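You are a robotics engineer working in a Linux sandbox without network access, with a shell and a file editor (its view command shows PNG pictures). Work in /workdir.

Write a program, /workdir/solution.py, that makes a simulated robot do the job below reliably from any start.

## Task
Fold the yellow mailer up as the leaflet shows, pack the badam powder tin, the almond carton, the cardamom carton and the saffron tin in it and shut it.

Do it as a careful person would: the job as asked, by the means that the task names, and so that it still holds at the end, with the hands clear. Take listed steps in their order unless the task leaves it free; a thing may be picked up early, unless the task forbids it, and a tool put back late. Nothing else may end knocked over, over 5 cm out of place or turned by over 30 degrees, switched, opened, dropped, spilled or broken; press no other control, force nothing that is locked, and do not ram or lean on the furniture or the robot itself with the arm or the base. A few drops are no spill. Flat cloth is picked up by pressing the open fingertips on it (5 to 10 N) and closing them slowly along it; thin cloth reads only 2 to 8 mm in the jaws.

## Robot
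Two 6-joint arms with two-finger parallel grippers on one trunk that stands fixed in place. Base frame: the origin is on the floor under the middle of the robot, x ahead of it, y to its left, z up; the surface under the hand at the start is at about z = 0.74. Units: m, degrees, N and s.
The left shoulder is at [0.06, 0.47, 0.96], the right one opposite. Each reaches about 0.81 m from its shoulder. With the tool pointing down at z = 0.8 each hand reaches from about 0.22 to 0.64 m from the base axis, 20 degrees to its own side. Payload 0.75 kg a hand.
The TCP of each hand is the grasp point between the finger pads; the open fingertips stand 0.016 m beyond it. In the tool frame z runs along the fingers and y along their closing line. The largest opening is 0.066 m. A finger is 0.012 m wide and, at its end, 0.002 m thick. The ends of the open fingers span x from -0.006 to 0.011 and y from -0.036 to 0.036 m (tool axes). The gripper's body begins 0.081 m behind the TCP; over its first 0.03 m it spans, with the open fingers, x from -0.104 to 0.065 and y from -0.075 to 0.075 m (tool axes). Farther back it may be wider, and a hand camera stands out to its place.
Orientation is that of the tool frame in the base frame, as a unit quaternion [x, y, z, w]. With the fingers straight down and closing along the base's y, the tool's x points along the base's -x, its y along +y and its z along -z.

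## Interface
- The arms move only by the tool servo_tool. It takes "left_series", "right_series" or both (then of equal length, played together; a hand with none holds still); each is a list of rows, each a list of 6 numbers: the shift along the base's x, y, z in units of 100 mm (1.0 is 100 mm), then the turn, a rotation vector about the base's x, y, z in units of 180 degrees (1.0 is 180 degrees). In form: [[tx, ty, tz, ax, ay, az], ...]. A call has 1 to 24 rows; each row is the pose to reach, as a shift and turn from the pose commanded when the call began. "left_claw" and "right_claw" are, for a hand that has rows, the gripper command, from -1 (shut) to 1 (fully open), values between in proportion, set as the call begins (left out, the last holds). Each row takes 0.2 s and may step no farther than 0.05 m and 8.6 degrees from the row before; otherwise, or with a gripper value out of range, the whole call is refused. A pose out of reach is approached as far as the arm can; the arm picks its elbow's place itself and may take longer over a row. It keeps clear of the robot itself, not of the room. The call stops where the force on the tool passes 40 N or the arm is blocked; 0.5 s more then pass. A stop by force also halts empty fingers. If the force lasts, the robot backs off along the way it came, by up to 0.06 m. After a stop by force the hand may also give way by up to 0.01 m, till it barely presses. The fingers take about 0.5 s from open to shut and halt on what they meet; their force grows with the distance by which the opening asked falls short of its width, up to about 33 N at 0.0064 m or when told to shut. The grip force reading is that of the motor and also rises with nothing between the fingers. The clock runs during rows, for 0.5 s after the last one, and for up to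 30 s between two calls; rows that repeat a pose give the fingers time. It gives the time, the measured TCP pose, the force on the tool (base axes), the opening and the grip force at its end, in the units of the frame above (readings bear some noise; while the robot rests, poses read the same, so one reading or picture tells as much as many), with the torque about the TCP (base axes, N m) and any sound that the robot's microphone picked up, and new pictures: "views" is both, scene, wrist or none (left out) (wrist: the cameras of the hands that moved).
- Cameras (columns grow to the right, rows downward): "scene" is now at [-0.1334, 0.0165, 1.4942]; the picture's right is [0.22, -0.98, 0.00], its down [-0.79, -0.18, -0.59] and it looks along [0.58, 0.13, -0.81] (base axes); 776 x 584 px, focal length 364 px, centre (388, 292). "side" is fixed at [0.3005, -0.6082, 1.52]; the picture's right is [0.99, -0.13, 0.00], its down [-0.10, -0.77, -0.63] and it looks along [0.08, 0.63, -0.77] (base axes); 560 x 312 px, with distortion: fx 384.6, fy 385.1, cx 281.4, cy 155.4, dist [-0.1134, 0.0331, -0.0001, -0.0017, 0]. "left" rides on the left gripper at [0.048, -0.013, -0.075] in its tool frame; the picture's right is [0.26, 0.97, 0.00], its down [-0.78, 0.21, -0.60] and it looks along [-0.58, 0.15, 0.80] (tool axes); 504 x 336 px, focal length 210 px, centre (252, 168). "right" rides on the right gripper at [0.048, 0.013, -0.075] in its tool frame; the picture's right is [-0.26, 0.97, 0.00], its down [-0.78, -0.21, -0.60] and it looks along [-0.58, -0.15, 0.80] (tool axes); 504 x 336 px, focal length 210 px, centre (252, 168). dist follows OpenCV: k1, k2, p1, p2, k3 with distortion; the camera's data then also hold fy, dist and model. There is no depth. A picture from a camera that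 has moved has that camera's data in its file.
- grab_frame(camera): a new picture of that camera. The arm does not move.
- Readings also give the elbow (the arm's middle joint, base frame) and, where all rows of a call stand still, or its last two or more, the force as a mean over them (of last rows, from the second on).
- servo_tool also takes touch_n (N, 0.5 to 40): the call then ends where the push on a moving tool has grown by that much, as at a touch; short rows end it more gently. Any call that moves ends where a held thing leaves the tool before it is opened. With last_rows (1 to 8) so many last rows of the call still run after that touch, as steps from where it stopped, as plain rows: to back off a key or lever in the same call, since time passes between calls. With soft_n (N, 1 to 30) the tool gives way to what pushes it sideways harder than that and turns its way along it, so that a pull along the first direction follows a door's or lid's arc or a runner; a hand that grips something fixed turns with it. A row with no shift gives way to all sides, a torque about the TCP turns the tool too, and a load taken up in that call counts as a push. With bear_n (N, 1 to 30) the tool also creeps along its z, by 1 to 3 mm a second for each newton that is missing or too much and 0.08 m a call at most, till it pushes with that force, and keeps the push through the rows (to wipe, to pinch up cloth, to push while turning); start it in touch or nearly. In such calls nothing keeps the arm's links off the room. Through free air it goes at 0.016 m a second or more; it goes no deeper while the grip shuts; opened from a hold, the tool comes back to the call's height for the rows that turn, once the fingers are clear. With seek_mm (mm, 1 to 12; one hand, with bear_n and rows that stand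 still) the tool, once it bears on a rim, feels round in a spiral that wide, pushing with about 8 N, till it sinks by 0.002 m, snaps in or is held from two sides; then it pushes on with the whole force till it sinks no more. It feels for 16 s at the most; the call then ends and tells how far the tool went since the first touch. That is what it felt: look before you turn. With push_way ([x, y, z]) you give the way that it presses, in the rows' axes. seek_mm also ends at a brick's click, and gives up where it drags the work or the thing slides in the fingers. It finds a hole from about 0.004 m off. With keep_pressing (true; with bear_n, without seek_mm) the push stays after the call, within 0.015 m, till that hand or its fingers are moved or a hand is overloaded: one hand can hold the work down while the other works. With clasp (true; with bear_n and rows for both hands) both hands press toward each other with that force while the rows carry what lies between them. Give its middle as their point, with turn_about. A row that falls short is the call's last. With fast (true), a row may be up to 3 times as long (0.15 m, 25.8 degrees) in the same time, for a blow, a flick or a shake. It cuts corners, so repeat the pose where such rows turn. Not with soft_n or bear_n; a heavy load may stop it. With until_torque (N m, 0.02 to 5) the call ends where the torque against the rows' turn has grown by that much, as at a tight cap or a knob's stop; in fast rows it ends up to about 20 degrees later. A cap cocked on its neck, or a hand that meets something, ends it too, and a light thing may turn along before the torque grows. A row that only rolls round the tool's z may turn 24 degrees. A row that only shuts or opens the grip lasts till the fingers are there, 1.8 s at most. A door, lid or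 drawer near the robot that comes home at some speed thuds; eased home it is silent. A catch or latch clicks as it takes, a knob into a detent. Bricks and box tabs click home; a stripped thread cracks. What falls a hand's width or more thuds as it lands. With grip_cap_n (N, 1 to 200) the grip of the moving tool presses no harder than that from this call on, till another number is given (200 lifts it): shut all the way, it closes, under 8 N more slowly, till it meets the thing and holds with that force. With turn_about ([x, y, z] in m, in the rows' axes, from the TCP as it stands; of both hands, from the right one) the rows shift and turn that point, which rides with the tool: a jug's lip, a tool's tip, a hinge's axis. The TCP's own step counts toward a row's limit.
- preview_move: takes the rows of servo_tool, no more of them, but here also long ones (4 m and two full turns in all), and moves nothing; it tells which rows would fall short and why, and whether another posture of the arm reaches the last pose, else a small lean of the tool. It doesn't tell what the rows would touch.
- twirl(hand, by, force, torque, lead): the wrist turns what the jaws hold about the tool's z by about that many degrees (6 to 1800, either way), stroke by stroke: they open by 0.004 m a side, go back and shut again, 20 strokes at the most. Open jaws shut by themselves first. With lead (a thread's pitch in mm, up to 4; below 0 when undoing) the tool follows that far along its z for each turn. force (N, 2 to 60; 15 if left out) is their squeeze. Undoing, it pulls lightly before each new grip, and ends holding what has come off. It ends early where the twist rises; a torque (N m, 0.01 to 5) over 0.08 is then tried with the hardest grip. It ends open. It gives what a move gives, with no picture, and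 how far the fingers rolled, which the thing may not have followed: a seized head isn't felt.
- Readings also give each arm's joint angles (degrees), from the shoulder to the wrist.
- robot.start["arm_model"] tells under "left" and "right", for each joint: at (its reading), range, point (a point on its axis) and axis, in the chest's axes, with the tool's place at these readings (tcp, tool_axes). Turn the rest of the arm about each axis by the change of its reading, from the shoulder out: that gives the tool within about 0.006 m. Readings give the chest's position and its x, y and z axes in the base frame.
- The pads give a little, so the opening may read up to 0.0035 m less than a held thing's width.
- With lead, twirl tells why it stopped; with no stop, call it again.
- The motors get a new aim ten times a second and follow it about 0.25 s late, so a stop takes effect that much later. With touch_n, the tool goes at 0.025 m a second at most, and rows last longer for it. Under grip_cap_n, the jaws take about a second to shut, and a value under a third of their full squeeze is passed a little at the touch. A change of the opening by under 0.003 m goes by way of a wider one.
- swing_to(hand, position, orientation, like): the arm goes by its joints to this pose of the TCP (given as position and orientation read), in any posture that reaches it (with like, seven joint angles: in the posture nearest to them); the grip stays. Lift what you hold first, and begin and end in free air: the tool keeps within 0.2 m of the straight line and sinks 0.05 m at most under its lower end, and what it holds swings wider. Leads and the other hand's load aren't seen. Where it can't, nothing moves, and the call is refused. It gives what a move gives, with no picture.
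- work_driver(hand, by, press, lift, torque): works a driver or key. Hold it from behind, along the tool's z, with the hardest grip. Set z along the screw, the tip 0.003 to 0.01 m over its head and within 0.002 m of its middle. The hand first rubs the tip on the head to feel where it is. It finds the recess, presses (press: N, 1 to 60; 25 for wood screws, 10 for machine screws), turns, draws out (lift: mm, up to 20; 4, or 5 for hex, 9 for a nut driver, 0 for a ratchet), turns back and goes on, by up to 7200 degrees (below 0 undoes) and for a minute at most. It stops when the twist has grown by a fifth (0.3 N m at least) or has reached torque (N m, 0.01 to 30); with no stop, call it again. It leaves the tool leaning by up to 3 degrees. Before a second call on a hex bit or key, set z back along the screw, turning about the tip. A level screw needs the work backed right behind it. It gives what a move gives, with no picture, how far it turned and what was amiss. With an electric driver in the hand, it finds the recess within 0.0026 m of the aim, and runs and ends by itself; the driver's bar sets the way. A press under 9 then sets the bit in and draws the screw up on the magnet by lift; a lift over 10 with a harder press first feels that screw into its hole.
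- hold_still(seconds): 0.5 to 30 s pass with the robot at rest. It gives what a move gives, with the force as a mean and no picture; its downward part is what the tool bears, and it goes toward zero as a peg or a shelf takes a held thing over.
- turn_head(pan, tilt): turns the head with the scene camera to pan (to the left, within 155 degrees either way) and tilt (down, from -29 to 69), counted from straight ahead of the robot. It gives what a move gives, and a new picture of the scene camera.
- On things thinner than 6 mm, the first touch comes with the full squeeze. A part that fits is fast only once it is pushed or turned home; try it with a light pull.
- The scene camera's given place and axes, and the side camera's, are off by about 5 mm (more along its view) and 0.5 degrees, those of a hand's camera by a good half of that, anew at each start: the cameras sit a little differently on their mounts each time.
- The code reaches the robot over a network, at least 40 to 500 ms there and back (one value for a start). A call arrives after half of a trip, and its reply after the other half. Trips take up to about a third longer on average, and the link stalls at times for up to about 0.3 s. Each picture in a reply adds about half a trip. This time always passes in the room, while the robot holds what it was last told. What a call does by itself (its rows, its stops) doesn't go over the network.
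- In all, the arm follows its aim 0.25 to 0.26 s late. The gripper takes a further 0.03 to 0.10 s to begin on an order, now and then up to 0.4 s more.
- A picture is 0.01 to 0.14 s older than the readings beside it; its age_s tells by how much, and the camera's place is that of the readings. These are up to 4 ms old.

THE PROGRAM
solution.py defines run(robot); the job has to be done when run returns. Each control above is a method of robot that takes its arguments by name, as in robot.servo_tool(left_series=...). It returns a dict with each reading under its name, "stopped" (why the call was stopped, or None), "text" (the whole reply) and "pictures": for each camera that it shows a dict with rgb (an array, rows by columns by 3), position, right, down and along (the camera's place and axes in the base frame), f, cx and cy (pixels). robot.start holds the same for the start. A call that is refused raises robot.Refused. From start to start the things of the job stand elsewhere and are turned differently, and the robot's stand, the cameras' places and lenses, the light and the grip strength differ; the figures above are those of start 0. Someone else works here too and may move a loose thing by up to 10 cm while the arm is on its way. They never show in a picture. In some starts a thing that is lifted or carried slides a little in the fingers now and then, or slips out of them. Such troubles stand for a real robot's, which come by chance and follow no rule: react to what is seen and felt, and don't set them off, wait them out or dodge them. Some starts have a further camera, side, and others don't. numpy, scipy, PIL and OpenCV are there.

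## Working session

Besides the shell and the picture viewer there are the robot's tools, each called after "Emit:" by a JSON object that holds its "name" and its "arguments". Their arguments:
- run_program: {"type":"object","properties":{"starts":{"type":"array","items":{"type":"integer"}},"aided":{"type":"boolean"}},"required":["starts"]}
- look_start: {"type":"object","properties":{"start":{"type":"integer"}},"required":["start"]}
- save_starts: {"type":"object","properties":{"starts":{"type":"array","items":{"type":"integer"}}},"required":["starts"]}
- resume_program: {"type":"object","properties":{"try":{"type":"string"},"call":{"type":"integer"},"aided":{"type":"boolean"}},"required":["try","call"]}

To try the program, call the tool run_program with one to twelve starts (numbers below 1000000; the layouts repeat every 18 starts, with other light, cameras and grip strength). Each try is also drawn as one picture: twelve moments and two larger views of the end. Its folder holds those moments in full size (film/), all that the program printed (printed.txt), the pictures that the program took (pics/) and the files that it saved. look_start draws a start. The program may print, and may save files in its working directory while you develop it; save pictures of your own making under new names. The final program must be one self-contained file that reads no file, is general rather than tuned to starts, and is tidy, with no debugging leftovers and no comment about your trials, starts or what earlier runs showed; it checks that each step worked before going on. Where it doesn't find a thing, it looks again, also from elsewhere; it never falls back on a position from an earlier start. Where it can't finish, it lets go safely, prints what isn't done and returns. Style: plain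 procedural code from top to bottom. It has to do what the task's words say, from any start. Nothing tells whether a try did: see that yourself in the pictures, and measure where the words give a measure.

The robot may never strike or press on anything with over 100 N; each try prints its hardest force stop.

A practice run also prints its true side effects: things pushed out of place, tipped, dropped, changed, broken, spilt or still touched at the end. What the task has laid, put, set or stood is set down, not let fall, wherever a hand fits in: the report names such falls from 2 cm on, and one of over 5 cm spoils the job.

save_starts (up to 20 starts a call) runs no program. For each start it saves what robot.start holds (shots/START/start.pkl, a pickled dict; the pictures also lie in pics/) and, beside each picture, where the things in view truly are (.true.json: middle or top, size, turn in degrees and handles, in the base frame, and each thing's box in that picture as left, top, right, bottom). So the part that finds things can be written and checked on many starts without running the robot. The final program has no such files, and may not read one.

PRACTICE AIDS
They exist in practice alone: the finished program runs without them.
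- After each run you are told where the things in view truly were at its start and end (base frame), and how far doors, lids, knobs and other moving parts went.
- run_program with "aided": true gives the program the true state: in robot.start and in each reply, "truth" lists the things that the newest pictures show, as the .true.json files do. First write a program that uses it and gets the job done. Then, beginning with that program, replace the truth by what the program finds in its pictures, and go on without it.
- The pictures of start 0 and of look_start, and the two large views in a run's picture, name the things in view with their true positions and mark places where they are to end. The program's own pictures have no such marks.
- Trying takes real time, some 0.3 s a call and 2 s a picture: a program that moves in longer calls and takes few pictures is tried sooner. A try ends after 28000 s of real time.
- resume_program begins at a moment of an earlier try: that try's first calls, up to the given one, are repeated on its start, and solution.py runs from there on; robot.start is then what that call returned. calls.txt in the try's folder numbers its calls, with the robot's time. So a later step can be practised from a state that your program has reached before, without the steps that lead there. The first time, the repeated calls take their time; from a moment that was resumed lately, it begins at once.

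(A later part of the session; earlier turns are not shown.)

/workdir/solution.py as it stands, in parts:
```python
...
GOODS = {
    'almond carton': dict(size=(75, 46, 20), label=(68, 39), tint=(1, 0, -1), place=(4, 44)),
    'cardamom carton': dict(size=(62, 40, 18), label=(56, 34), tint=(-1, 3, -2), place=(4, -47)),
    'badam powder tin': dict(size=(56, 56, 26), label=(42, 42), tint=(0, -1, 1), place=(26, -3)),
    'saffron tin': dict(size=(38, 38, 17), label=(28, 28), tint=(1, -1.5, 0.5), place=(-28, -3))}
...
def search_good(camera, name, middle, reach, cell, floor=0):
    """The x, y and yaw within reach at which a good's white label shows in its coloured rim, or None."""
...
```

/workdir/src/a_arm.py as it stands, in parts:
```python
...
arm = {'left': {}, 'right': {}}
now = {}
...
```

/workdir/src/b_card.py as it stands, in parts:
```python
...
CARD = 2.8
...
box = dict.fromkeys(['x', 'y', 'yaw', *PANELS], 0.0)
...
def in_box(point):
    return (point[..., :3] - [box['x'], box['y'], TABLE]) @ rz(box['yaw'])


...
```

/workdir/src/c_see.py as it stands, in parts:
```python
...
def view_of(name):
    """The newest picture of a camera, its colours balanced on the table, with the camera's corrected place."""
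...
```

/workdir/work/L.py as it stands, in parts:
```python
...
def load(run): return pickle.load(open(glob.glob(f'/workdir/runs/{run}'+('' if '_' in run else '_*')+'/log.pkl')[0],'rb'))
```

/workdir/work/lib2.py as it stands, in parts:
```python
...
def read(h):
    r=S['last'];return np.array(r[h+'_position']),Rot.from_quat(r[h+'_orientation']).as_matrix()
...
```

```bash
cd /workdir && cat src/e_fold.py src/g_lid.py
```

```text
def behind(name, point, angles, lean, yaw=0, width=0, gap=0, lean_along=(0, 0)):
    """The pose that puts the outer fingertip behind this point of a panel, the fingers leaning over its crease."""
    inward, b = -np.r_[PANELS[name][2], 0], np.radians(lean)
    tip = spot(name, np.r_[point, -gap], angles)
    middle = tip + (width / 2 + 1) * (inward * np.cos(b) + [0, 0, np.sin(b)])
    return at(*middle, *(lean * inward[:2] + lean_along), yaw)


def holding(name, point, angles, slant, near_yaw):
    """The pose that pinches a panel at this point of the flat blank, the fingers aimed at its crease but for the slant."""
    R = rz(box['yaw']) @ panel_frames(angles)[name][0]
    z, y = R @ rz(slant) @ -np.r_[PANELS[name][2], 0], R[:, 2]
    tip = at(*spot(name, np.r_[point, CARD / 2], angles))[:3]
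    poses = [pose_of(tip, np.c_[np.cross(k * y, z), k * y, z], near_yaw) for k in (1, -1)]
    return min(poses, key=lambda pose: abs(pose[5] - near_yaw))


def pinch(poses, name):
    """Bring the open fingers round a panel and shut them on it."""
    move(poses, step=8)
    move(poses, grip=dict.fromkeys(poses, 0))
    say(name, *poses)
    if not all(1.2 < opening(hand) < 6 for hand in poses):
        raise Failed(f'the {name} is not between the fingers')


def by_front_wall(hand, angle):
    s = SIDE[hand]
    return holding('front wall', (-110, 60 * s), {'front wall': angle}, -22 * s, 90 * s)


def hold_front_wall(hand):
    pose = by_front_wall(hand, box['front wall'])
    move({hand: [turned(hand, pose), drawn_back(pose, 70), drawn_back(pose, 40)]}, grip={hand: 30})
    pinch({hand: pose}, 'front wall')


def poses_on_way(goal, pose):
    """What a pose that rides on the mailer passes through when the mailer goes to this place."""
    first, poses = dict(box), []
    for box['x'], box['y'], box['yaw'] in np.linspace([box[key] for key in PLACE], goal, 6):
        poses.append(pose())
    box.update(first)
    return np.array(poses)


def slide_blank(goal):
    """Slide the blank over the table under both hands' fingertips, and make up for what the arms lag."""
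    flat = box['back wall'] < 10
    spots = {hand: (15 + 1.5 * s * box['yaw'], 130, 3.5, 0, -8, -90) if flat else (-14, 90, 4, 7, -20, -90) for hand, s in SIDE.items()}
    paths = {hand: poses_on_way(goal, lambda: on(hand, *spots[hand])) for hand in SIDE}
    press({hand: paths[hand][0] for hand in SIDE}, 6)
    for path in paths.values():
        way = (path[-1] - path[0])[:2]
        path += (6 + 4 * max(-way[0], 0) / (np.linalg.norm(way) + 1)) * PUSH
    move(paths, step=4, swing=2)
    box.update(zip(PLACE, goal))
    move({hand: paths[hand][-1] + (paths[hand][-1] - read_pose(hand)) * [1, 1, 0, 0, 0, 0, 0] for hand in SIDE}, step=3)
    say('slid', *SIDE)
    move({hand: np.r_[read_pose(hand)[:2], paths[hand][-1][2:6], 0] for hand in SIDE}, step=5)
    rise(SIDE, 90)


def slide_by_front_wall(goal):
    hold_front_wall('right')
    move({'right': poses_on_way(goal, lambda: by_front_wall('right', box['front wall'])) + 2 * UP}, step=8, swing=2)
    box.update(zip(PLACE, goal))
    say('slid', 'right')
    move({'right': by_front_wall('right', box['front wall'])})
    let_go('right', 50, 30)
    rise(SIDE, 120)


def at_edge(hand, name, edge, out, height, lean=10):
    return behind(name, np.add(edge, [0, SIDE[hand] * out]), {}, lean, 0, 48, -height)


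def curl(hand, name, edge):
    """Press a fingertip against a flat side panel's edge and lift it by friction till the card keeps a bend."""
    def path(*steps):
        return {hand: [at_edge(hand, name, edge, *step) for step in steps]}

    move(path((6, 90), (6, 8)), grip={hand: 48})
    move(path((5, -0.5), (-6, -0.5)), step=3)
    move(path((-7, 10), (-10, 22, 13), (-14, 30, 16), (-18, 37, 20)), step=1.5)
    say('curled', hand)
    move(path((8, 30, 28)), step=15)


def slip_under(hand, name, edge):
    def path(*steps):
        return {hand: [at_edge(hand, name, edge, *step, 32) for step in steps]}

    move(path((9, 50), (9, 8)), grip={hand: 48})
    move(path((7, 2), (-12, 2), (-17, 26)), step=3)


def ear_edge(hand, end):
    return 96 * PANELS[end + ' wall'][2][0], 166.2 * SIDE[hand]


def curl_ear(hand, end):
    other = OTHER[hand]
    press({other: on(other, ear_edge(hand, end)[0], 50, CARD, 0, -20, -90)})
    curl(hand, f'{hand} {end} ear', ear_edge(hand, end))
    rise(SIDE, 90)


def swing_by_ear(hand, end, holder, slant, steps):
    """Swing the front or back wall up by its ear, through steps of the wall's and the ear's angle."""
    wall, ear = f'{end} wall', f'{hand} {end} ear'

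    def by_ear(angle, bend):
        return holding(ear, np.multiply(ear_edge(hand, end), [1.04, 0.85]), {wall: angle, ear: bend}, slant, angle)

    press({OTHER[hand]: at(*holder)})
    slip_under(hand, ear, ear_edge(hand, end))
    move({hand: by_ear(0, 42)}, step=4)
    pinch({hand: by_ear(0, 42)}, ear)
    move({hand: [by_ear(*step) for step in steps]}, step=4, swing=3, dwell=10)
    say('swung', hand)
    let_go(hand, 80)
    rise(SIDE, 100)


def fold_front_wall():
    wall = 'front wall'

    def pushing(angle, gap=0):
        lean, sideways = np.interp(angle, [25, 45, 110], [25, 30, 15]), np.interp(angle, [30, 90], [0, -20])
        return behind(wall, (np.interp(angle, [60, 90], [-117, -122]), 35), {wall: angle}, lean, -90, 24, gap, (0, sideways))

    press({'right': at(40, -20, 5, 3, 33, 90)}, 12)
    under = [behind(wall, (u, 35), {}, 22, -90, 24, -height) for u, height in ((-134, 70), (-134, 25), (-130, 4), (-119, 5))]
    move({'left': under[:2]}, grip={'left': 24})
    move({'left': under[2:]}, step=3)
    say('under', 'left')
    move({'left': [pushing(angle) for angle in np.linspace(25, 90, 5)]}, step=5, grip={'left': 24})
    say('90', 'left')
    move({'left': [pushing(angle) for angle in np.linspace(90, 156, 6)]}, step=3)
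    say('over', 'left')
    ask('hold_still', seconds=10)
    move({'left': [pushing(angle) for angle in np.linspace(156, 85, 6)]}, step=10)
    rise(SIDE, 100)
    say('front')


def fold_back_wall():
    wing = 'right lid wing'

    def by_wing(angle):
        bend = np.interp(angle, [90, 140], [0, -9])
        return holding(wing, (222, -128), {'back wall': angle, 'lid': bend, wing: bend}, 15, angle - 180)

    first = box['back wall']
    press({'left': at(-30, 195, 5, 0, -35, -90)})
    move({'right': [drawn_back(by_wing(first), 55) + 10 * UP, drawn_back(by_wing(first), 45)]}, grip={'right': 50})
    pinch({'right': by_wing(first)}, wing)
    move({'right': [by_wing(angle) for angle in np.linspace(first, 159, 16)]}, step=10, swing=4)
    say('over', 'right')
    ask('hold_still', seconds=20)
    move({'right': [by_wing(angle) for angle in np.linspace(157, 88, 8)]}, step=15, swing=5)
    let_go('right')
    rise(SIDE, 100)
    say('back')


def ear_push(hand, end, angle):
    ear, k = f'{hand} {end} ear', PANELS[end + ' wall'][2][0]
    lean = (8, -20) if k < 0 else (np.interp(angle, [0, 110], [-12, 26]), np.interp(angle, [50, 110], [-50, -42]))
    u, v, w = spot(ear, np.array([k * 96, SIDE[hand] * 151, -2]), {end + ' wall': 81, ear: angle})
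    return on(hand, u, abs(v), w, *lean, 90)


def fold_ear(hand, end):
    """Push an ear well past square while the other hand holds the base and keeps the wall from leaning in."""
    press({OTHER[hand]: on(OTHER[hand], -41, 55, CARD, 7, -12, 90) if end == 'front' else on(OTHER[hand], 4, 55, CARD, 0, -12, 90)})
    say('held')
    first = ear_push(hand, end, -35)
    move({hand: [turned(hand, first), first + on(hand, 0, 45, 60) - at(0, 0, 0), first]}, grip={hand: 0})
    move({hand: [ear_push(hand, end, angle) for angle in np.linspace(-10, 40, 3)]}, step=6)
    say(end, hand)
    move({hand: [ear_push(hand, end, angle) for angle in np.linspace(40, 132, 6)]}, step=6)
    say(end, hand)
    ask('hold_still', seconds=10)
    last = ear_push(hand, end, 70)
    move({hand: [ear_push(hand, end, 100), last, drawn_back(last, 80), on(hand, 0, 230, 110, 0, -20, 90)]}, step=15)
    rise(SIDE, 110)


def side_angles(hand, *angles):
    return dict(zip((hand + ' outer wall', hand + ' wall top', hand + ' inner wall'), angles))


def side_lift(hand, angle):
    lean_u = np.interp(angle, [20, 70], [0, 20])
    return behind(hand + ' inner wall', (-angle / 5, 227 * SIDE[hand]), side_angles(hand, angle, angle / 2, angle / 2), np.interp(angle, [30, 70], [32, 20]), 0, 48, 0, (lean_u, 0))


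def astride(hand, height, width):
    return on(hand, -22, 110.5 - width / 2, height, 17)


def tilted(pose, hand, angle):
    """Where a pose that rides on the mailer is when the mailer is rolled up over the edge of this hand's side flap."""
    pivot, R = on(hand, 0, 238, 0)[:3], turn(-rz(box['yaw'])[:, 0] * SIDE[hand] * angle)
    return pose_of(pivot + R @ (pose[:3] - pivot), R @ axes_of(pose), pose[5])


def hold_back_wall(hand):
    """Pinch the lid at its root from the side, and keep the back wall upright and the mailer in place by it."""
    def by_lid(angle):
        return holding('lid', (142, 84 * SIDE[hand]), {'back wall': angle}, 75 * SIDE[hand], -90 * SIDE[hand])

    first = by_lid(box['back wall'])
    move({hand: [turned(hand, first), drawn_back(first, 100) + 20 * UP, drawn_back(first, 75)]}, grip={hand: 45})
    pinch({hand: first}, 'lid')
    move({hand: [first + 7 * PUSH, by_lid(89) + 7 * PUSH]}, step=3, swing=2.5)


def raise_side(hand):
    """Tilt the mailer so that a finger gets under the side flap, and swing the flap up."""
    other, flap, edge = OTHER[hand], hand + ' inner wall', (-10, 238.3 * SIDE[hand])
    level, beside = by_front_wall(other, box['front wall']), [at_edge(hand, flap, edge, 12, height, 32) for height in (60, 8)]
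    hold_front_wall(other)
    move({hand: [turned(hand, beside[0]), *beside]}, grip={hand: 48})
    move({other: tilted(level, other, 5)}, step=4)
    say('tilted', other)
    move({hand: [at_edge(hand, flap, edge, out, 3, 32) for out in (8, -9)]}, step=4)
    move({other: [level, level + 6 * PUSH]}, step=4, swing=2.5)
    say('under', hand, other)
    move({hand: at_edge(hand, flap, edge, -17, 26, 32)}, step=4)
    move({hand: [side_lift(hand, angle) for angle in np.linspace(14, 76, 8)]}, step=8)
    say('lifted', hand, other)
    move({hand: [side_lift(hand, angle) for angle in (70, 55, 40)] + [drawn_back(side_lift(hand, 40), 50)]}, step=15)
    move({other: by_front_wall(other, 91) + 6 * PUSH}, step=3, swing=2.5)
    say('upright', other)
    box['front wall'] = 87
    let_go(other, 50, 30)
    rise(SIDE, 120)


def roll_side(hand):
    """Push the wall up with the outer finger while the inner one leads the inner wall over the ears and down inside."""
    path = [on(hand, -32, v, w, 10, -lean) for v, w, lean in ((265, 140, 14), (255, 85, 30), (225, 66, 38), (155, 68, 50), (124, 66, 52), (102, 65, 38), (84, 56, 26))]
    move({hand: path[:3]}, grip={hand: 62})
    move({hand: path[3:]}, step=8, swing=4)
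    say('level', hand)
    move({hand: on(hand, -25, 86.5, 45, 15, -5)}, step=5, grip={hand: 50})
    say('over', hand)
    for height, width in ((43, 42), (29, 37), (19, 34), (14, 28)):
        move({hand: astride(hand, height, width)}, step=5, grip={hand: width})
        say(width, hand)


def seat_tabs(hand, clicks):
    """Squeeze the wall till the tabs are over their slots, and stroke it down with a light grip till they click."""
    for attempt in range(4):
        move({hand: astride(hand, 15, 12)}, step=5, dwell=3, grip={hand: 0})
        say(tab(hand), hand)
        if opening(hand) < 11:
            break
        move({hand: astride(hand, 13, opening(hand))}, grip={hand: opening(hand) + 6})
    pose = astride(hand, 32, 12)
    move({hand: astride(hand, 15, 12)}, grip={hand: 15})
    move({hand: pose}, step=5)
    for squeeze in (200, 2):
        move({hand: pose}, dwell=2, grip={hand: 0}, squeeze=squeeze)
    say(tab(hand), hand)
    for depth in range(6, 27, 4):
        if now['clicks'] < clicks:
            move({hand: pose - depth * UP}, step=2)
            say(tab(hand), hand)
    move({hand: read_pose(hand)}, step=5, grip={hand: 30})
    move({hand: drawn_back(pose, 70)})


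def press_wall(hand):
    """Press a rolled wall's tabs all the way home."""
    top = on(hand, -12, 103.5, 66, 17, 0, 60)
    move({hand: [turned(hand, top), top + 60 * UP, top + 8 * UP]}, grip={hand: 0})
    move({hand: [top, top + 12 * PUSH]}, step=4, swing=2.5)
    say(tab(hand), hand)
    rise([hand], 120)


def by_flap(angle):
    return holding('tuck flap', (285, 64), {'back wall': 87, 'tuck flap': angle}, 57, 90 - 0.9 * angle)


def by_wing(hand, lid, angle):
    wing, s = hand + ' lid wing', SIDE[hand]
    return holding(wing, (213, 138 * s), {'back wall': 87, 'lid': lid, wing: angle}, -51 * s, s * (angle - 90))


def astride_crease(lid, flap, down_flap):
    """The pose of open fingers with the near tip this far down the tuck flap and the far tip on the lid."""
    angles = {'back wall': 88, 'lid': lid, 'tuck flap': flap}
    near = spot('tuck flap', np.array([259 + down_flap, 35, 0]), angles)
    line = spot('lid', np.linspace([180, 35, 0], [259, 35, 0], 200), angles)
    far = line[abs(np.linalg.norm(line - near, axis=1) - 58).argmin()]
    return at(*(near + far) / 2, np.degrees(np.arcsin((far - near)[2] / 58)), np.interp(lid, [42, 60], [-20, -5]), -90)


def on_wall_top(hand, u, v):
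    return on(hand, u, v, 66, 6, -42, 0)


def crease_flap():
    press({'right': on_wall_top('right', -8, 101)}, 12)
    move({'left': [turned('left', by_flap(0)), drawn_back(by_flap(0), 130), drawn_back(by_flap(0), 50)]}, grip={'left': 50})
    pinch({'left': by_flap(0)}, 'tuck flap')
    move({'left': [by_flap(angle) for angle in np.linspace(0, 122, 9)]}, step=10, swing=5)
    say('folded', 'left', 'right')
    ask('hold_still', seconds=10)
    move({'left': [by_flap(angle) for angle in np.linspace(122, 66, 4)]}, step=10, swing=5)
    let_go('left', 80, 30)
    rise(['right'], 150)
    say('rest')


def tuck_wings():
    first = {hand: by_wing(hand, 0, 0) for hand in SIDE}
    move({hand: [on(hand, 0, 230, 200, 0, -30, -90), drawn_back(first[hand], 60)] for hand in SIDE}, grip=dict.fromkeys(SIDE, 40))
    pinch(first, 'lid wing')
    move({hand: [by_wing(hand, 0, angle) for angle in np.linspace(0, 92, 8)] for hand in SIDE}, step=8, swing=4)
    move({hand: [by_wing(hand, lid, 92) for lid in np.linspace(0, 43, 6)] for hand in SIDE}, step=8, swing=4)
    say('swung', *SIDE)


def leave_wing(hand):
    pose = arm[hand]['pose']
    move({hand: pose}, grip={hand: 16})
    move({hand: [drawn_back(pose, 35), on(hand, -60, 170, 140, 55, -5, -20)]}, step=15)


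def shut_lid():
    leave_wing('left')
    first = astride_crease(43, 68, 35)
    move({'left': [on('left', -20, 170, 220, 0, -20, -90), first + 55 * UP, first + 15 * UP]}, grip={'left': 58})
    move({'left': first + 2 * PUSH}, step=4)
    say('on lid', 'left')
    leave_wing('right')
    say('off', 'left')
    move({'right': on('right', -20, 215, 130, 5, -5, 0)})
    press({'right': on_wall_top('right', 22, 107)}, 14)
    say('held', 'right')
    for step in ((48, 85, 38), (53, 110, 40), (62, 116, 40), (73, 112, 38), (81, 94, 19), (87, 60, 9)):
        move({'left': astride_crease(*step) + 4 * PUSH}, step=5, swing=3)
        say(step, 'left')
    rise(['left'], 110, grip={'left': 58})
    say('up')
    press({'left': at(-45, 0, 66, 0, -25, -90)}, 12)
    say('down', 'left')
    ask('hold_still', seconds=15)
    rise(SIDE, 150)
```

```bash
cd /workdir && cat src/h_job.py src/dev.py
```

```text
def recover():
    """Set down what is carried, let go and draw both hands clear."""
    for hand in SIDE:
        if arm[hand]['loaded']:
            arm[hand]['loaded'], pose = False, arm[hand]['pose']
            with suppress(Failed):
                move({hand: pose + UP * (TABLE + 10 - pose[2])}, step=4)
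        for back, up in ((0, 0), (40, 0), (0, 120)):
            pose = drawn_back(arm[hand]['pose'] * (1 - PUSH), back)
            with suppress(Failed):
                move({hand: pose + UP * max(TABLE + up - pose[2], 0)}, step=12, grip={hand: min(opening(hand) + 14, 66)} if back == up else None)
    with suppress(Failed):
        rise(SIDE, 120)


def achieve(complaint, action, observe, done, tries=3):
    """Act and look till the result is there."""
    for attempt in range(tries):
        if done():
            return
        mark(complaint)
        for step in (action, observe):
            try:
                step()
            except Failed as trouble:
                say(str(trouble)[:70])
                recover()
    if not done():
        raise Failed(complaint)


def slide_to(goal):
    def within(*limits):
        return (abs(np.array([box[key] for key in PLACE]) - goal) < limits).all()

    slide = slide_by_front_wall if box['front wall'] > 60 else slide_blank
    if not within(16, 14, 5):
        with suppress(Failed):
            achieve('the mailer is off its place', lambda: slide(goal), look, lambda: within(9, 8, 2.5))
        achieve('the mailer does not slide', lambda: slide(goal), look, lambda: within(16, 14, 5))


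def fold(place, action, expected, least):
    """With the mailer at this place, fold till the first of the expected angles is seen to be at least that."""
    name = next(iter(expected))
    achieve(f'the {name} does not stay up', lambda: (slide_to(place), action()), lambda: look(expected), lambda: box[name] > least)


def prepare():
    survey()
    box.update(zip(PLACE, NEAR))
    if not find_mailer(view_of('scene'), range(-180, 180, 3)):
        raise Failed('the mailer was not found')
    now['head error'] = fit_camera(view_of('scene'), (4, 3), np.repeat([0.2, 2], 3))[0]
    anchor()
    calibrate()
    survey()
    for name in GOODS:
        achieve(f'the {name} is in the way', lambda: put_aside(name), survey, lambda: not in_the_way(name), 4)


def fold_walls():
    back_swing = (10, -10, 5, 32, -12, -90), 30, ((20, 40), (40, 32), (60, 20), (80, 5), (102, -9))
    front_swing = (-30, -20, 4, 0, 25, 90), 8, ((18, 42), (38, 44))
    fold(NEAR, lambda: curl_ear('right', 'back'), {'right back ear': 12}, 4)
    fold(NEAR, lambda: swing_by_ear('right', 'back', *back_swing), {'back wall': 46, 'right back ear': 6}, 30)
    fold(FAR, lambda: curl_ear('left', 'front'), {'left front ear': 12}, 4)
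    fold(FAR, lambda: swing_by_ear('left', 'front', *front_swing), {'front wall': 17, 'left front ear': 21}, 8)
    fold(FAR, fold_front_wall, {'front wall': 86, 'left front ear': -10, 'right front ear': -14}, 74)
    fold(MIDWAY, fold_back_wall, {'back wall': 86, 'right back ear': -2, 'left back ear': -5}, 70)


def fold_ears():
    for hand in ('right', 'left'):
        for end in ('front', 'back'):
            ear = f'{hand} {end} ear'
            fold(FAR, lambda: fold_ear(hand, end), {ear: 81}, 60)
            box[ear] = 82
            locked.add(ear)


def lock_side(hand):
    """Roll a side wall in till both its tabs have clicked and it stands by itself."""
    def roll():
        slide_to(FAR)
        hold_back_wall(OTHER[hand])
        roll_side(hand)
        seat_tabs(hand, clicks)
        let_go(OTHER[hand], 90, 30)
        rise(SIDE, 120)
        look(square)
        if box[hand + ' outer wall'] > 80:
            press_wall(hand)

    square, clicks = side_angles(hand, 90, 90, 90), now['clicks'] + 2
    achieve(f'the {hand} wall does not lock', roll, look, lambda: now['clicks'] >= clicks and box[hand + ' outer wall'] > 80, 4)
    square.update({hand + ' front ear': 90, hand + ' back ear': 90, 'front wall': 87, 'back wall': 86})
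    box.update(square)
    locked.update(square)


def fold_sides():
    for hand in SIDE:
        fold(FAR, lambda: raise_side(hand), side_angles(hand, 43, 9, 2), 25)
        lock_side(hand)


def pack_goods():
    for name in GOODS:
        achieve(f'the {name} is not in the mailer', lambda: (slide_to(FAR), survey(), pack(name)), look_inside, lambda: name in packed, 5)
    goods()


def shut_mailer():
    look()
    fold(FAR, crease_flap, {'tuck flap': 67}, 55)
    slide_to(FAR)
    achieve('the lid is not shut', lambda: (tuck_wings(), shut_lid()), look_at_lid, lambda: box['lid'] > 86)


def look_at_lid():
    cameras = three_views()
    box.update({'back wall': 89, 'tuck flap': 80, 'left lid wing': 85, 'right lid wing': 85})
    for reaches in ((16, 10, 6), (6, 4, 3)):
        box['lid'] = max(range(91, -4, -3), key=lambda angle: coverage(cameras, dict(box, lid=angle)) + angle / 2)
        fit_mailer(cameras, reaches)
    for name in ('lid', 'tuck flap', 'left lid wing', 'right lid wing'):
        box[name] = max(range(91, -4, -2), key=lambda angle: coverage(cameras, {**box, name: angle}) + angle / 2)
    say([box[name] for name in ('lid', 'tuck flap', 'left lid wing', 'right lid wing')])
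    seen(0)


def job(robot):
    steps = [('making room', prepare), ('raising the front and back walls', fold_walls), ('folding the ears in', fold_ears),
             ('rolling the side walls in', fold_sides), ('packing the goods', pack_goods), ('shutting the lid', shut_mailer)]
    try:
        begin(robot)
        while steps:
            steps[0][1]()
            del steps[0]
        print('The mailer is folded, packed and shut.')
    except Failed as trouble:
        recover()
        print(f'Stopped: {trouble}. Not done:', ', '.join(name for name, step in steps))


import pickle,glob,copy,time,traceback
np.set_printoptions(precision=1,suppress=True,linewidth=200)
LOG=[];TRUTH={};N=[0];_ask=ask;TAG=['']
def note(r):
    for t in r.get('truth') or []: TRUTH[t['name'].replace('yellow mailer ','')]=dict(t,n=N[0])
def snap(): return copy.deepcopy(dict(arm=arm,now={k:v for k,v in now.items() if k not in('robot','reply','pictures')},box=box,places=places,locked=locked,packed=packed))
def ask(control,**a):
    if LOG and LOG[-1]['n']==N[0]: LOG[-1].setdefault('after',snap())
    r=_ask(control,**a);N[0]+=1;note(r)
    for k in r:
        if not k.startswith(('left_','right_','chest','head','clock','stopped','text','pictures','truth','arm_model','stops so','taken')) and 'joints allow' not in k: print(N[0],k,r[k])
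    if r.get('stopped'): print(N[0],'STOP',r['stopped'][:90])
    LOG.append(dict(n=N[0],state=snap(),tag=TAG[0],r={k:v for k,v in r.items() if k!='arm_model'}))
    return r
def mark(t):
    TAG[0]=t;print('MARK',N[0],t)
    if LOG: LOG[-1]['state']=snap()
def restore(robot,run,n):
    L=pickle.load(open(f'/workdir/runs/{run}/log.pkl','rb'))
    for l in L:
        if l['n']<=n: N[0]=l['n'];note(l['r']);LOG.append(dict(l,r={k:v for k,v in l['r'].items() if k!='pictures'}));st=l.get('after',l['state'])
    LOG[-1].pop('after',None)
    arm.update(copy.deepcopy(st['arm']));now.update(copy.deepcopy(st['now']),robot=robot,reply=robot.start);box.update(copy.deepcopy(st['box']));places.update(st.get('places',{}));now['pictures']={};locked.update(st.get('locked',()));packed.update(st.get('packed',()))
    for h in SIDE: arm[h].setdefault('synced',True);arm[h].setdefault('loaded',False)
    now.setdefault('clicks',0)
def tbox():
    A=[0];t=TRUTH['yellow mailer'];Bq=[complex(*t['centre'][:2])*1000]
    for n,uv in {'left outer wall':108.2j,'right outer wall':-108.2j,'back wall':66.5,'front wall':-66.5}.items():
        if n in TRUTH and TRUTH[n]['n']==t['n']: A.append(uv);Bq.append(complex(*TRUTH[n]['pivot'][:2])*1000)
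    A=np.array(A);Bq=np.array(Bq);r=((Bq-Bq.mean())*np.conj(A-A.mean())).sum()+3000*np.exp(1j*np.radians((t['yaw']+180)%180-90));r/=abs(r);c=Bq.mean()-r*A.mean()
    return np.array([c.real,c.imag,np.degrees(np.angle(r))])
def ang(n): return TRUTH[n]['now']
LAST={}
def angles(tag=''):
    t=TRUTH['yellow mailer'];cur={''.join(w[0] for w in n.split()):t['now'] for n,t in sorted(TRUTH.items()) if 'now' in t}
    cur.update(x=t['centre'][0]*1000,y=t['centre'][1]*1000,z=t['centre'][2]*1000-741,yaw=t['yaw']+90,tilt=t['tilt'])
    ch={k:v for k,v in cur.items() if abs(v-LAST.get(k,0))>1.5};LAST.update(ch)
    print(N[0],tag,' '.join('%s:%.0f'%kv for kv in ch.items()),end=' ')
def angles_old(tag=''):
    t=TRUTH['yellow mailer']
    print(' ',N[0],tag,'box',*[round(v*1000) for v in t['centre']],round(t['yaw']+90),t['tilt'],' '.join(''.join(w[0] for w in n.split())+':%.0f'%t['now']+('?' if t['n']!=N[0] else '') for n,t in sorted(TRUTH.items()) if abs(t.get('now',0))>1.9))
def show(h,tag=''):
    r=now['reply'];print('|',h[0],'off',*(in_box(read_pose(h))-in_box(arm[h]['pose'])).round().astype(int),'F%.0f'%np.linalg.norm(r[h+'_wrist_force']),'w%.1f'%opening(h),end=' ')
def run(robot):
    import sys
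    out=sys.stdout;sys.stdout=open('out.txt','w')
    try: main(robot)
    except Failed as e: print('ERR',e)
    except Exception: print(traceback.format_exc()[-600:])
    finally:
        sys.stdout.close();sys.stdout=out
        LOG[-1].setdefault('after',snap());pickle.dump(LOG,open('log.pkl','wb'))
def mine(p):
    t,b=now['frame'];return np.r_[rz(b[2]-t[2])[:2,:2]@(p[:2]-t[:2])+b[:2],p[2]+b[2]-t[2]]
def anchor(): now['frame']=tbox(),np.array([box[k] for k in PLACE])
def seen(q):
    bad=['%s %.0f/%.0f'%(''.join(w[0] for w in n.split()),box[n],ang(n)) for n in PANELS if n in TRUTH and TRUTH[n]['n']==N[0] and abs(box[n]-ang(n))>4]
    say('LOOK q%.2f e%s %s;'%(q,np.array([box[k] for k in PLACE])-mine(tbox()),','.join(bad)))
def sighted(name,place):
    e=None
    if place is not None and name in TRUTH: e=place-mine(np.array(find(name)));e[2]=wrapped(e[2],180)*('cart' in name)
    print(N[0],name[:4],e,'c%.2f %.2f %.2f t%.2f'%now['match'])


def say(tag,*hands):
    angles(tag)
    if LOG: LOG[-1]['state']=snap()
    for h in hands: show(h)
    print()
def peek(): ask('grab_frame',camera='scene')
def tab(h):
    o,t,i=[np.radians(ang(h+n)) for n in(' outer wall',' wall top',' inner wall')]
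    return 'tab v%.1f z%.1f g%.0f'%(108.2+63.1*np.cos(o)+6.8*np.cos(o+t)+64.1*np.cos(o+t+i),1.4+63.1*np.sin(o)+6.8*np.sin(o+t)+64.1*np.sin(o+t+i),now['reply'][h+'_gripper_force'])
def find(name):
    t=TRUTH[name];return t['centre'][0]*1000,t['centre'][1]*1000,t['yaw']
def goods():
    print(*['%s %s y%.0f t%s'%(n[:3],in_box(np.array(TRUTH[n]['centre'])*1000).round(),wrapped(TRUTH[n]['yaw']-box['yaw'],180),TRUTH[n]['tilt']) for n in GOODS])
```

```bash
cd /workdir && for s in 203 209 211 212 213 214 215; do echo == $s; grep -E "^[0-9]+ (under|90|over|front) " runs/081_start$s/out.txt | head -4 | cut -c1-150; done; cat work/L.py work/curl_main.py work/lg.py
```

```text
== 203
112 under  | l off -2 0 0 F19 w24.6 
113 90 fw:78 | l off -9 -2 -9 F12 w25.6 
115 over fw:146 lfe:-24 rfe:-23 x:436 y:-6 | l off -7 -4 6 F28 w25.4 
118 front fw:88 lfe:-14 rfe:-18 
== 209
132 under x:442 | l off -2 1 -2 F18 w24.4 
133 90 fw:78 | l off -9 -1 -9 F13 w25.3 
135 over fw:146 lfe:-23 rfe:-22 x:444 yaw:-1 | l off -6 -6 5 F29 w25.1 
138 front fw:88 lfe:-14 rfe:-18 
== 211
111 under fw:14 | l off -2 2 -1 F16 w24.5 
112 90 fw:80 | l off -7 -1 -7 F18 w25.3 
114 over fw:144 lfe:-20 rfe:-19 x:427 yaw:-1 | l off -9 -6 6 F26 w25.8 
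117 front fw:88 lfe:-8 rfe:-14 
== 212
122 under fw:13 | l off -1 0 -1 F16 w24.2 
123 90 fw:78 x:430 y:-1 | l off -8 -1 -7 F13 w25.1 
125 over fw:144 lfe:-20 rfe:-18 x:432 | l off -9 -6 5 F25 w25.2 
128 front fw:87 lfe:-7 rfe:-13 
== 213
123 under  | l off -1 0 -1 F14 w24.3 
124 90 fw:80 | l off -8 -1 -8 F15 w24.7 
126 over fw:145 lfe:-23 rfe:-22 x:435 yaw:-1 | l off -8 -6 5 F27 w25.0 
129 front fw:88 lfe:-12 rfe:-17 
== 214
96 under fw:14 | l off -2 -1 -1 F19 w24.2 
97 90 fw:78 | l off -9 -2 -8 F11 w25.0 
== 215
83 under  | l off -1 1 0 F14 w24.8 
84 90 fw:78 | l off -7 1 -8 F17 w25.3 
86 over fw:144 lfe:-20 rfe:-18 x:440 | l off -7 -7 6 F27 w25.6 
89 front fw:87 lfe:-7 rfe:-13 
import glob,pickle,sys
for _f in sorted(glob.glob('/workdir/src/[a-z]_*.py')): exec(compile(open(_f).read(),_f,'exec'))
np.set_printoptions(precision=2,suppress=True,linewidth=200)
def load(run): return pickle.load(open(glob.glob(f'/workdir/runs/{run}'+('' if '_' in run else '_*')+'/log.pkl')[0],'rb'))
def trial(over=6,lean=10,step=1.5,z=-0.5,yaw=0,u=96,dl=2,top=18,inward=2):
    hand,name,edge='right','right back ear',(u,-166.2)
    box.update(zip(PLACE,mine(tbox())+E0))
    P=lambda out,h,d=0: behind(name,np.add(edge,[0,-out]),{},lean+d,yaw,48,-h)
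    move({hand:[P(6,60),P(6,8)]},grip={hand:48});move({hand:[P(5,z),P(-over,z)]},step=3)
    move({hand:[P(-over-1,10),P(-over-1-inward,top,dl)]},step=step);a=ang(name)
    move({hand:P(8,top)},step=8)
    return round(a)
def main(robot):
    global E0
    restore(robot,RUN,CALL);E0=np.array([box[k] for k in PLACE])-mine(tbox())
    press({'left': on('left', 96, 50, CARD, 0, -20, -90)})
    move({'right':at_edge('right','right back ear',(96,-166.2),6,90)},grip={'right':48})
    R=[[] for v in V]
    for rep in range(REPS):
        for v,r in zip(V,R):
            try: r.append(trial(**v))
            except Failed as e:
                r.append('S');recover();press({'left': on('left', 96, 50, CARD, 0, -20, -90)})
        say('rep')
    for v,r in zip(V,R): print(v,r)
exec(open('/workdir/work/L.py').read())
run,lo,hi=sys.argv[1],int(sys.argv[2]),int(sys.argv[3]);hands=[h for h in SIDE if len(sys.argv)<5 or h[0] in sys.argv[4]]
np.set_printoptions(precision=1)
for l in load(run):
    if not lo<=l['n']<=hi or 'clock' not in l['r']: continue
    arm.update(l.get('after',l['state'])['arm']);box.update(l['state']['box']);now['reply']=r=l['r']
    s='%d t%.0f'%(l['n'],r['clock'])
    for h in hands: s+=' |%s %s off%s F%s w%.0f'%(h[0],in_box(arm[h]['pose']).round().astype(int),in_box(read_pose(h))-in_box(arm[h]['pose']),np.round(r[h+'_wrist_force']).astype(int),opening(h))
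    s+=' | '+' '.join(''.join(w[0] for w in t['name'].split()[2:])+':%.0f'%t['now'] for t in sorted(r.get('truth') or [],key=lambda t:t['name']) if abs(t.get('now',0))>1.9)
    print(' '.join(s.replace('[ ','[').split()))
```

```bash
cd /workdir && sed -n '/MARK.*almond carton is not/,$p' runs/081_start209/out.txt | grep -v "left the tool" | cut -c1-150
```

```text
MARK 332 the almond carton is not in the mailer
336 almo [ 1.1 -0.4  0.6] c0.70 0.79 0.86 t0.28
337 almo [ 2.1 -0.4  0.6] c0.42 0.56 0.89 t0.25
339 picked  | l off 2 -1 1 F7 w45.3 
345 set  | l off -1 0 1 F7 w45.3 
351 LOOK q0.53 e[ 0.  -0.3 -0.2] rwt 90/95,riw 90/85;  
352 almo [-2.9  0.1  1.6] c0.60 0.94 1.02 t0.38
MARK 352 the cardamom carton is not in the mailer
357 card [2.8 1.7 0.6] c0.66 0.71 0.85 t0.22
358 card [2.8 1.7 0.6] c0.51 0.70 0.79 t0.20
360 picked  | r off 2 1 0 F9 w38.6 
368 set  | r off 0 1 2 F7 w38.6 
375 LOOK q0.48 e[ 0.1 -0.5 -0.1] riw 90/86;  
376 card [-0.6  0.4  0.6] c0.99 1.02 1.12 t0.34
MARK 376 the badam powder tin is not in the mailer
381 bada [ 0.1 -0.8  0. ] c1.05 1.09 1.14 t0.25
382 bada [ 0.1 -0.8  0. ] c0.96 0.99 1.08 t0.24
384 picked  | l off 1 1 0 F8 w54.6 
390 set  | l off -2 -1 2 F11 w54.6 
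394 LOOK q0.48 e[ 0.1 -0.6 -0.2] riw 90/86;  
395 bada [-1.6 -0.6 -0. ] c0.53 0.60 0.86 t0.16
MARK 395 the saffron tin is not in the mailer
400 saff [-3.4  2.4  0. ] c0.96 1.01 1.05 t0.42
401 saff [ 0.7 -0.1  0. ] c0.38 0.68 0.81 t0.39
401 the saffron tin has moved  
410 LOOK q0.48 e[ 0.2 -0.6 -0.2] riw 90/86;  
MARK 411 the saffron tin is not in the mailer
416 saff [2.7 0.9 0. ] c1.01 1.03 1.07 t0.43
417 saff [3.7 0.9 0. ] c0.90 0.94 1.01 t0.43
419 picked  | r off -1 0 -1 F8 w36.6 
425 set  | r off -2 1 2 F8 w36.6 
429 LOOK q0.50 e[ 0.2 -0.6 -0.1] riw 90/86;  
430 saff [ 1.4 -0.2 -0. ] c0.26 0.49 0.83 t0.23
alm [ 9. 57. 13.] y-5 t0 car [ 14. -68.  12.] y2 t0 bad [32. -7. 16.] y58 t0 saf [-19.  -6.  11.] y6 t0
431 LOOK q0.47 e[ 0.2 -0.5 -0.2] riw 90/86;  
MARK 431 the tuck flap does not stay up
437 tuck flap  | l off 1 0 2 F11 w1.9 
439 folded tf:120 | l off 0 1 0 F16 w2.1 | r off -1 3 -2 F23 w0.0 
444 rest tf:65 yaw:-1 
446 LOOK q0.53 e[-0.1 -0.5  0. ] rwt 90/95,riw 90/85;  
MARK 446 the lid is not shut
449 lid wing  | l off 2 0 0 F17 w1.9 | r off 0 1 1 F16 w1.9 
452 swung llw:91 rlw:93 x:450 y:-10 | l off 1 0 1 F8 w1.9 | r off 0 -1 0 F12 w1.9 
456 on lid llw:86 l:40 tf:71 y:-8 | l off 3 -1 2 F25 w58.6 
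458 off l:42 rlw:87 | l off 0 0 -1 F9 w57.6 
461 held  | r off 1 0 -1 F26 w0.1 
462 (48, 85, 38) l:48 tf:84 | l off -2 0 -4 F22 w58.3 
463 (53, 110, 40) llw:88 l:56 tf:102 | l off -6 0 -5 F10 w58.5 
464 (62, 116, 40) l:65 tf:109 | l off -5 0 -6 F10 w58.5 
465 (73, 112, 38) l:75 rlw:89 tf:107 | l off -3 0 -7 F20 w58.7 
466 (81, 94, 19) l:80 tf:97 | l off 1 1 -5 F18 w58.3 
467 (87, 60, 9) l:87 tf:92 | l off 2 2 -6 F18 w58.3 
468 up  
470 down l:91 tf:89 | l off 0 1 -4 F22 w0.1 
474 [89, 91, 91, 91] x:448 
474 LOOK q0.00 e[-0.6 -0.8  0. ] ;  
The mailer is folded, packed and shut.
476 end  
```

```bash
cd /workdir && cat > work/inside.py <<'E'
exec(open('/workdir/work/L.py').read())
for run in sys.argv[1:]:
  for d in sorted(glob.glob(f'/workdir/runs/{run}*')):
    L=load(d.split('/')[-1]);T={}
    for i,l in enumerate(L):
        for t in l['r'].get('truth') or []: T[t['name']]=t
        P=l['r'].get('pictures') or {}
        if 'not in the mailer' in l['tag'] and list(P)==['left']:
            st=l['state'];arm.update(st['arm']);box.update(st['box']);now.update(st['now']);now['reply']=l['r'];now['pictures']=P
            if abs(in_box(arm['left']['pose'])[1]-90)>3: continue
            cam=view_of('left');s=d[-3:]+' %d'%l['n']
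            for name in GOODS:
                p=search_good(cam,name,(box['x'],box['y']),(20,45),1.5,CARD)
                tin=(abs(in_box(np.array(T[name]['centre'])*1000)[:2])<[70,105]).all()
                s+=' |%s%s %.2f %.2f t%.2f'%('IN ' if tin else '-- ','Y' if p is not None and (abs(in_box(p)[:2])<[55,90]).all() else 'n',now['match'][1],now['match'][2],now['match'][3])
            print(s)
E
python3 work/inside.py 081 080
```

```text
203 355 |-- n 0.02 0.16 t0.42 |-- n -0.05 -0.02 t0.29 |-- n 0.01 0.04 t-0.24 |-- n -0.01 0.06 t0.08
203 378 |IN Y 0.86 0.96 t0.37 |-- n 0.01 0.53 t0.11 |-- n 0.02 0.68 t-0.09 |-- n -0.03 0.61 t0.15
209 352 |IN Y 0.94 1.02 t0.38 |-- n 0.03 0.54 t0.13 |-- n 0.11 0.90 t-0.09 |-- n -0.08 0.87 t0.14
209 376 |IN Y 0.68 1.15 t0.37 |IN Y 1.02 1.12 t0.34 |-- n 0.08 0.99 t-0.17 |-- n -0.03 0.91 t0.14
209 395 |IN Y 0.94 1.16 t0.37 |IN Y 1.00 1.12 t0.38 |IN Y 0.60 0.86 t0.16 |-- n -0.07 0.69 t0.14
209 411 |IN Y 0.97 1.11 t0.36 |IN Y 1.04 1.11 t0.33 |IN Y 0.58 0.86 t0.16 |-- n -0.01 0.94 t0.14
211 375 |IN Y 0.81 1.03 t0.34 |-- n 0.02 0.70 t0.17 |-- n 0.10 0.89 t-0.09 |-- n -0.02 0.90 t0.13
211 397 |IN Y 0.82 1.05 t0.34 |IN Y 0.83 0.98 t0.29 |-- n 0.09 0.78 t-0.14 |-- n -0.02 0.90 t0.13
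212 335 |IN Y 0.83 0.96 t0.36 |-- n 0.02 0.47 t0.11 |-- n 0.09 0.87 t-0.09 |-- n -0.05 0.93 t0.14
212 357 |-- n -0.01 -0.00 t0.51 |IN n -0.01 0.01 t0.37 |-- n -0.01 0.00 t-0.22 |-- n -0.07 -0.00 t0.06
212 406 |IN Y 0.63 1.08 t0.35 |-- n 0.02 0.54 t0.15 |-- n 0.19 0.84 t-0.09 |-- n -0.02 0.69 t0.14
212 419 |IN Y 0.60 1.11 t0.36 |-- n 0.01 0.53 t0.16 |-- n 0.07 0.82 t-0.09 |-- n -0.03 0.65 t0.14
213 336 |IN Y 0.88 1.03 t0.33 |-- n 0.05 0.72 t0.15 |-- n 0.06 0.83 t-0.08 |-- n -0.02 0.85 t0.14
213 358 |IN Y 0.89 1.03 t0.33 |IN Y 0.71 1.01 t0.23 |-- n 0.15 0.79 t-0.14 |-- n -0.00 0.82 t0.14
215 294 |IN Y 0.80 1.06 t0.33 |-- n 0.03 0.69 t0.16 |-- n 0.06 0.77 t-0.08 |-- n -0.02 0.84 t0.13
215 316 |IN Y 0.70 1.09 t0.33 |IN Y 0.86 0.99 t0.28 |-- n 0.13 0.86 t-0.15 |-- n -0.03 0.78 t0.13
215 332 |IN Y 0.75 1.09 t0.33 |IN Y 0.81 0.99 t0.28 |-- n 0.07 0.94 t-0.15 |-- n -0.05 0.82 t0.13
```

```bash
cd /workdir && sed -i "s/st=l\['state'\];arm/st=l.get('after',l['state']);arm/" work/inside.py && python3 work/inside.py 081 080 071 | grep -E "IN.*IN.*IN.*IN|IN n" ; python3 - <<'E'
exec(open('/workdir/work/L.py').read())
L=load('081_start209')
im=[l['r']['pictures']['left']['rgb'] for l in L if l['n']==430][0]
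cv2.imwrite('/workdir/work/a.png',im[...,::-1])
E
```

```text
209 430 |IN Y 0.96 1.14 t0.37 |IN Y 1.00 1.03 t0.38 |IN Y 0.50 0.90 t0.16 |IN Y 0.49 0.83 t0.23
212 357 |-- n -0.01 -0.00 t0.51 |IN n -0.01 0.01 t0.37 |-- n -0.01 0.00 t-0.22 |-- n -0.07 -0.00 t0.06
```

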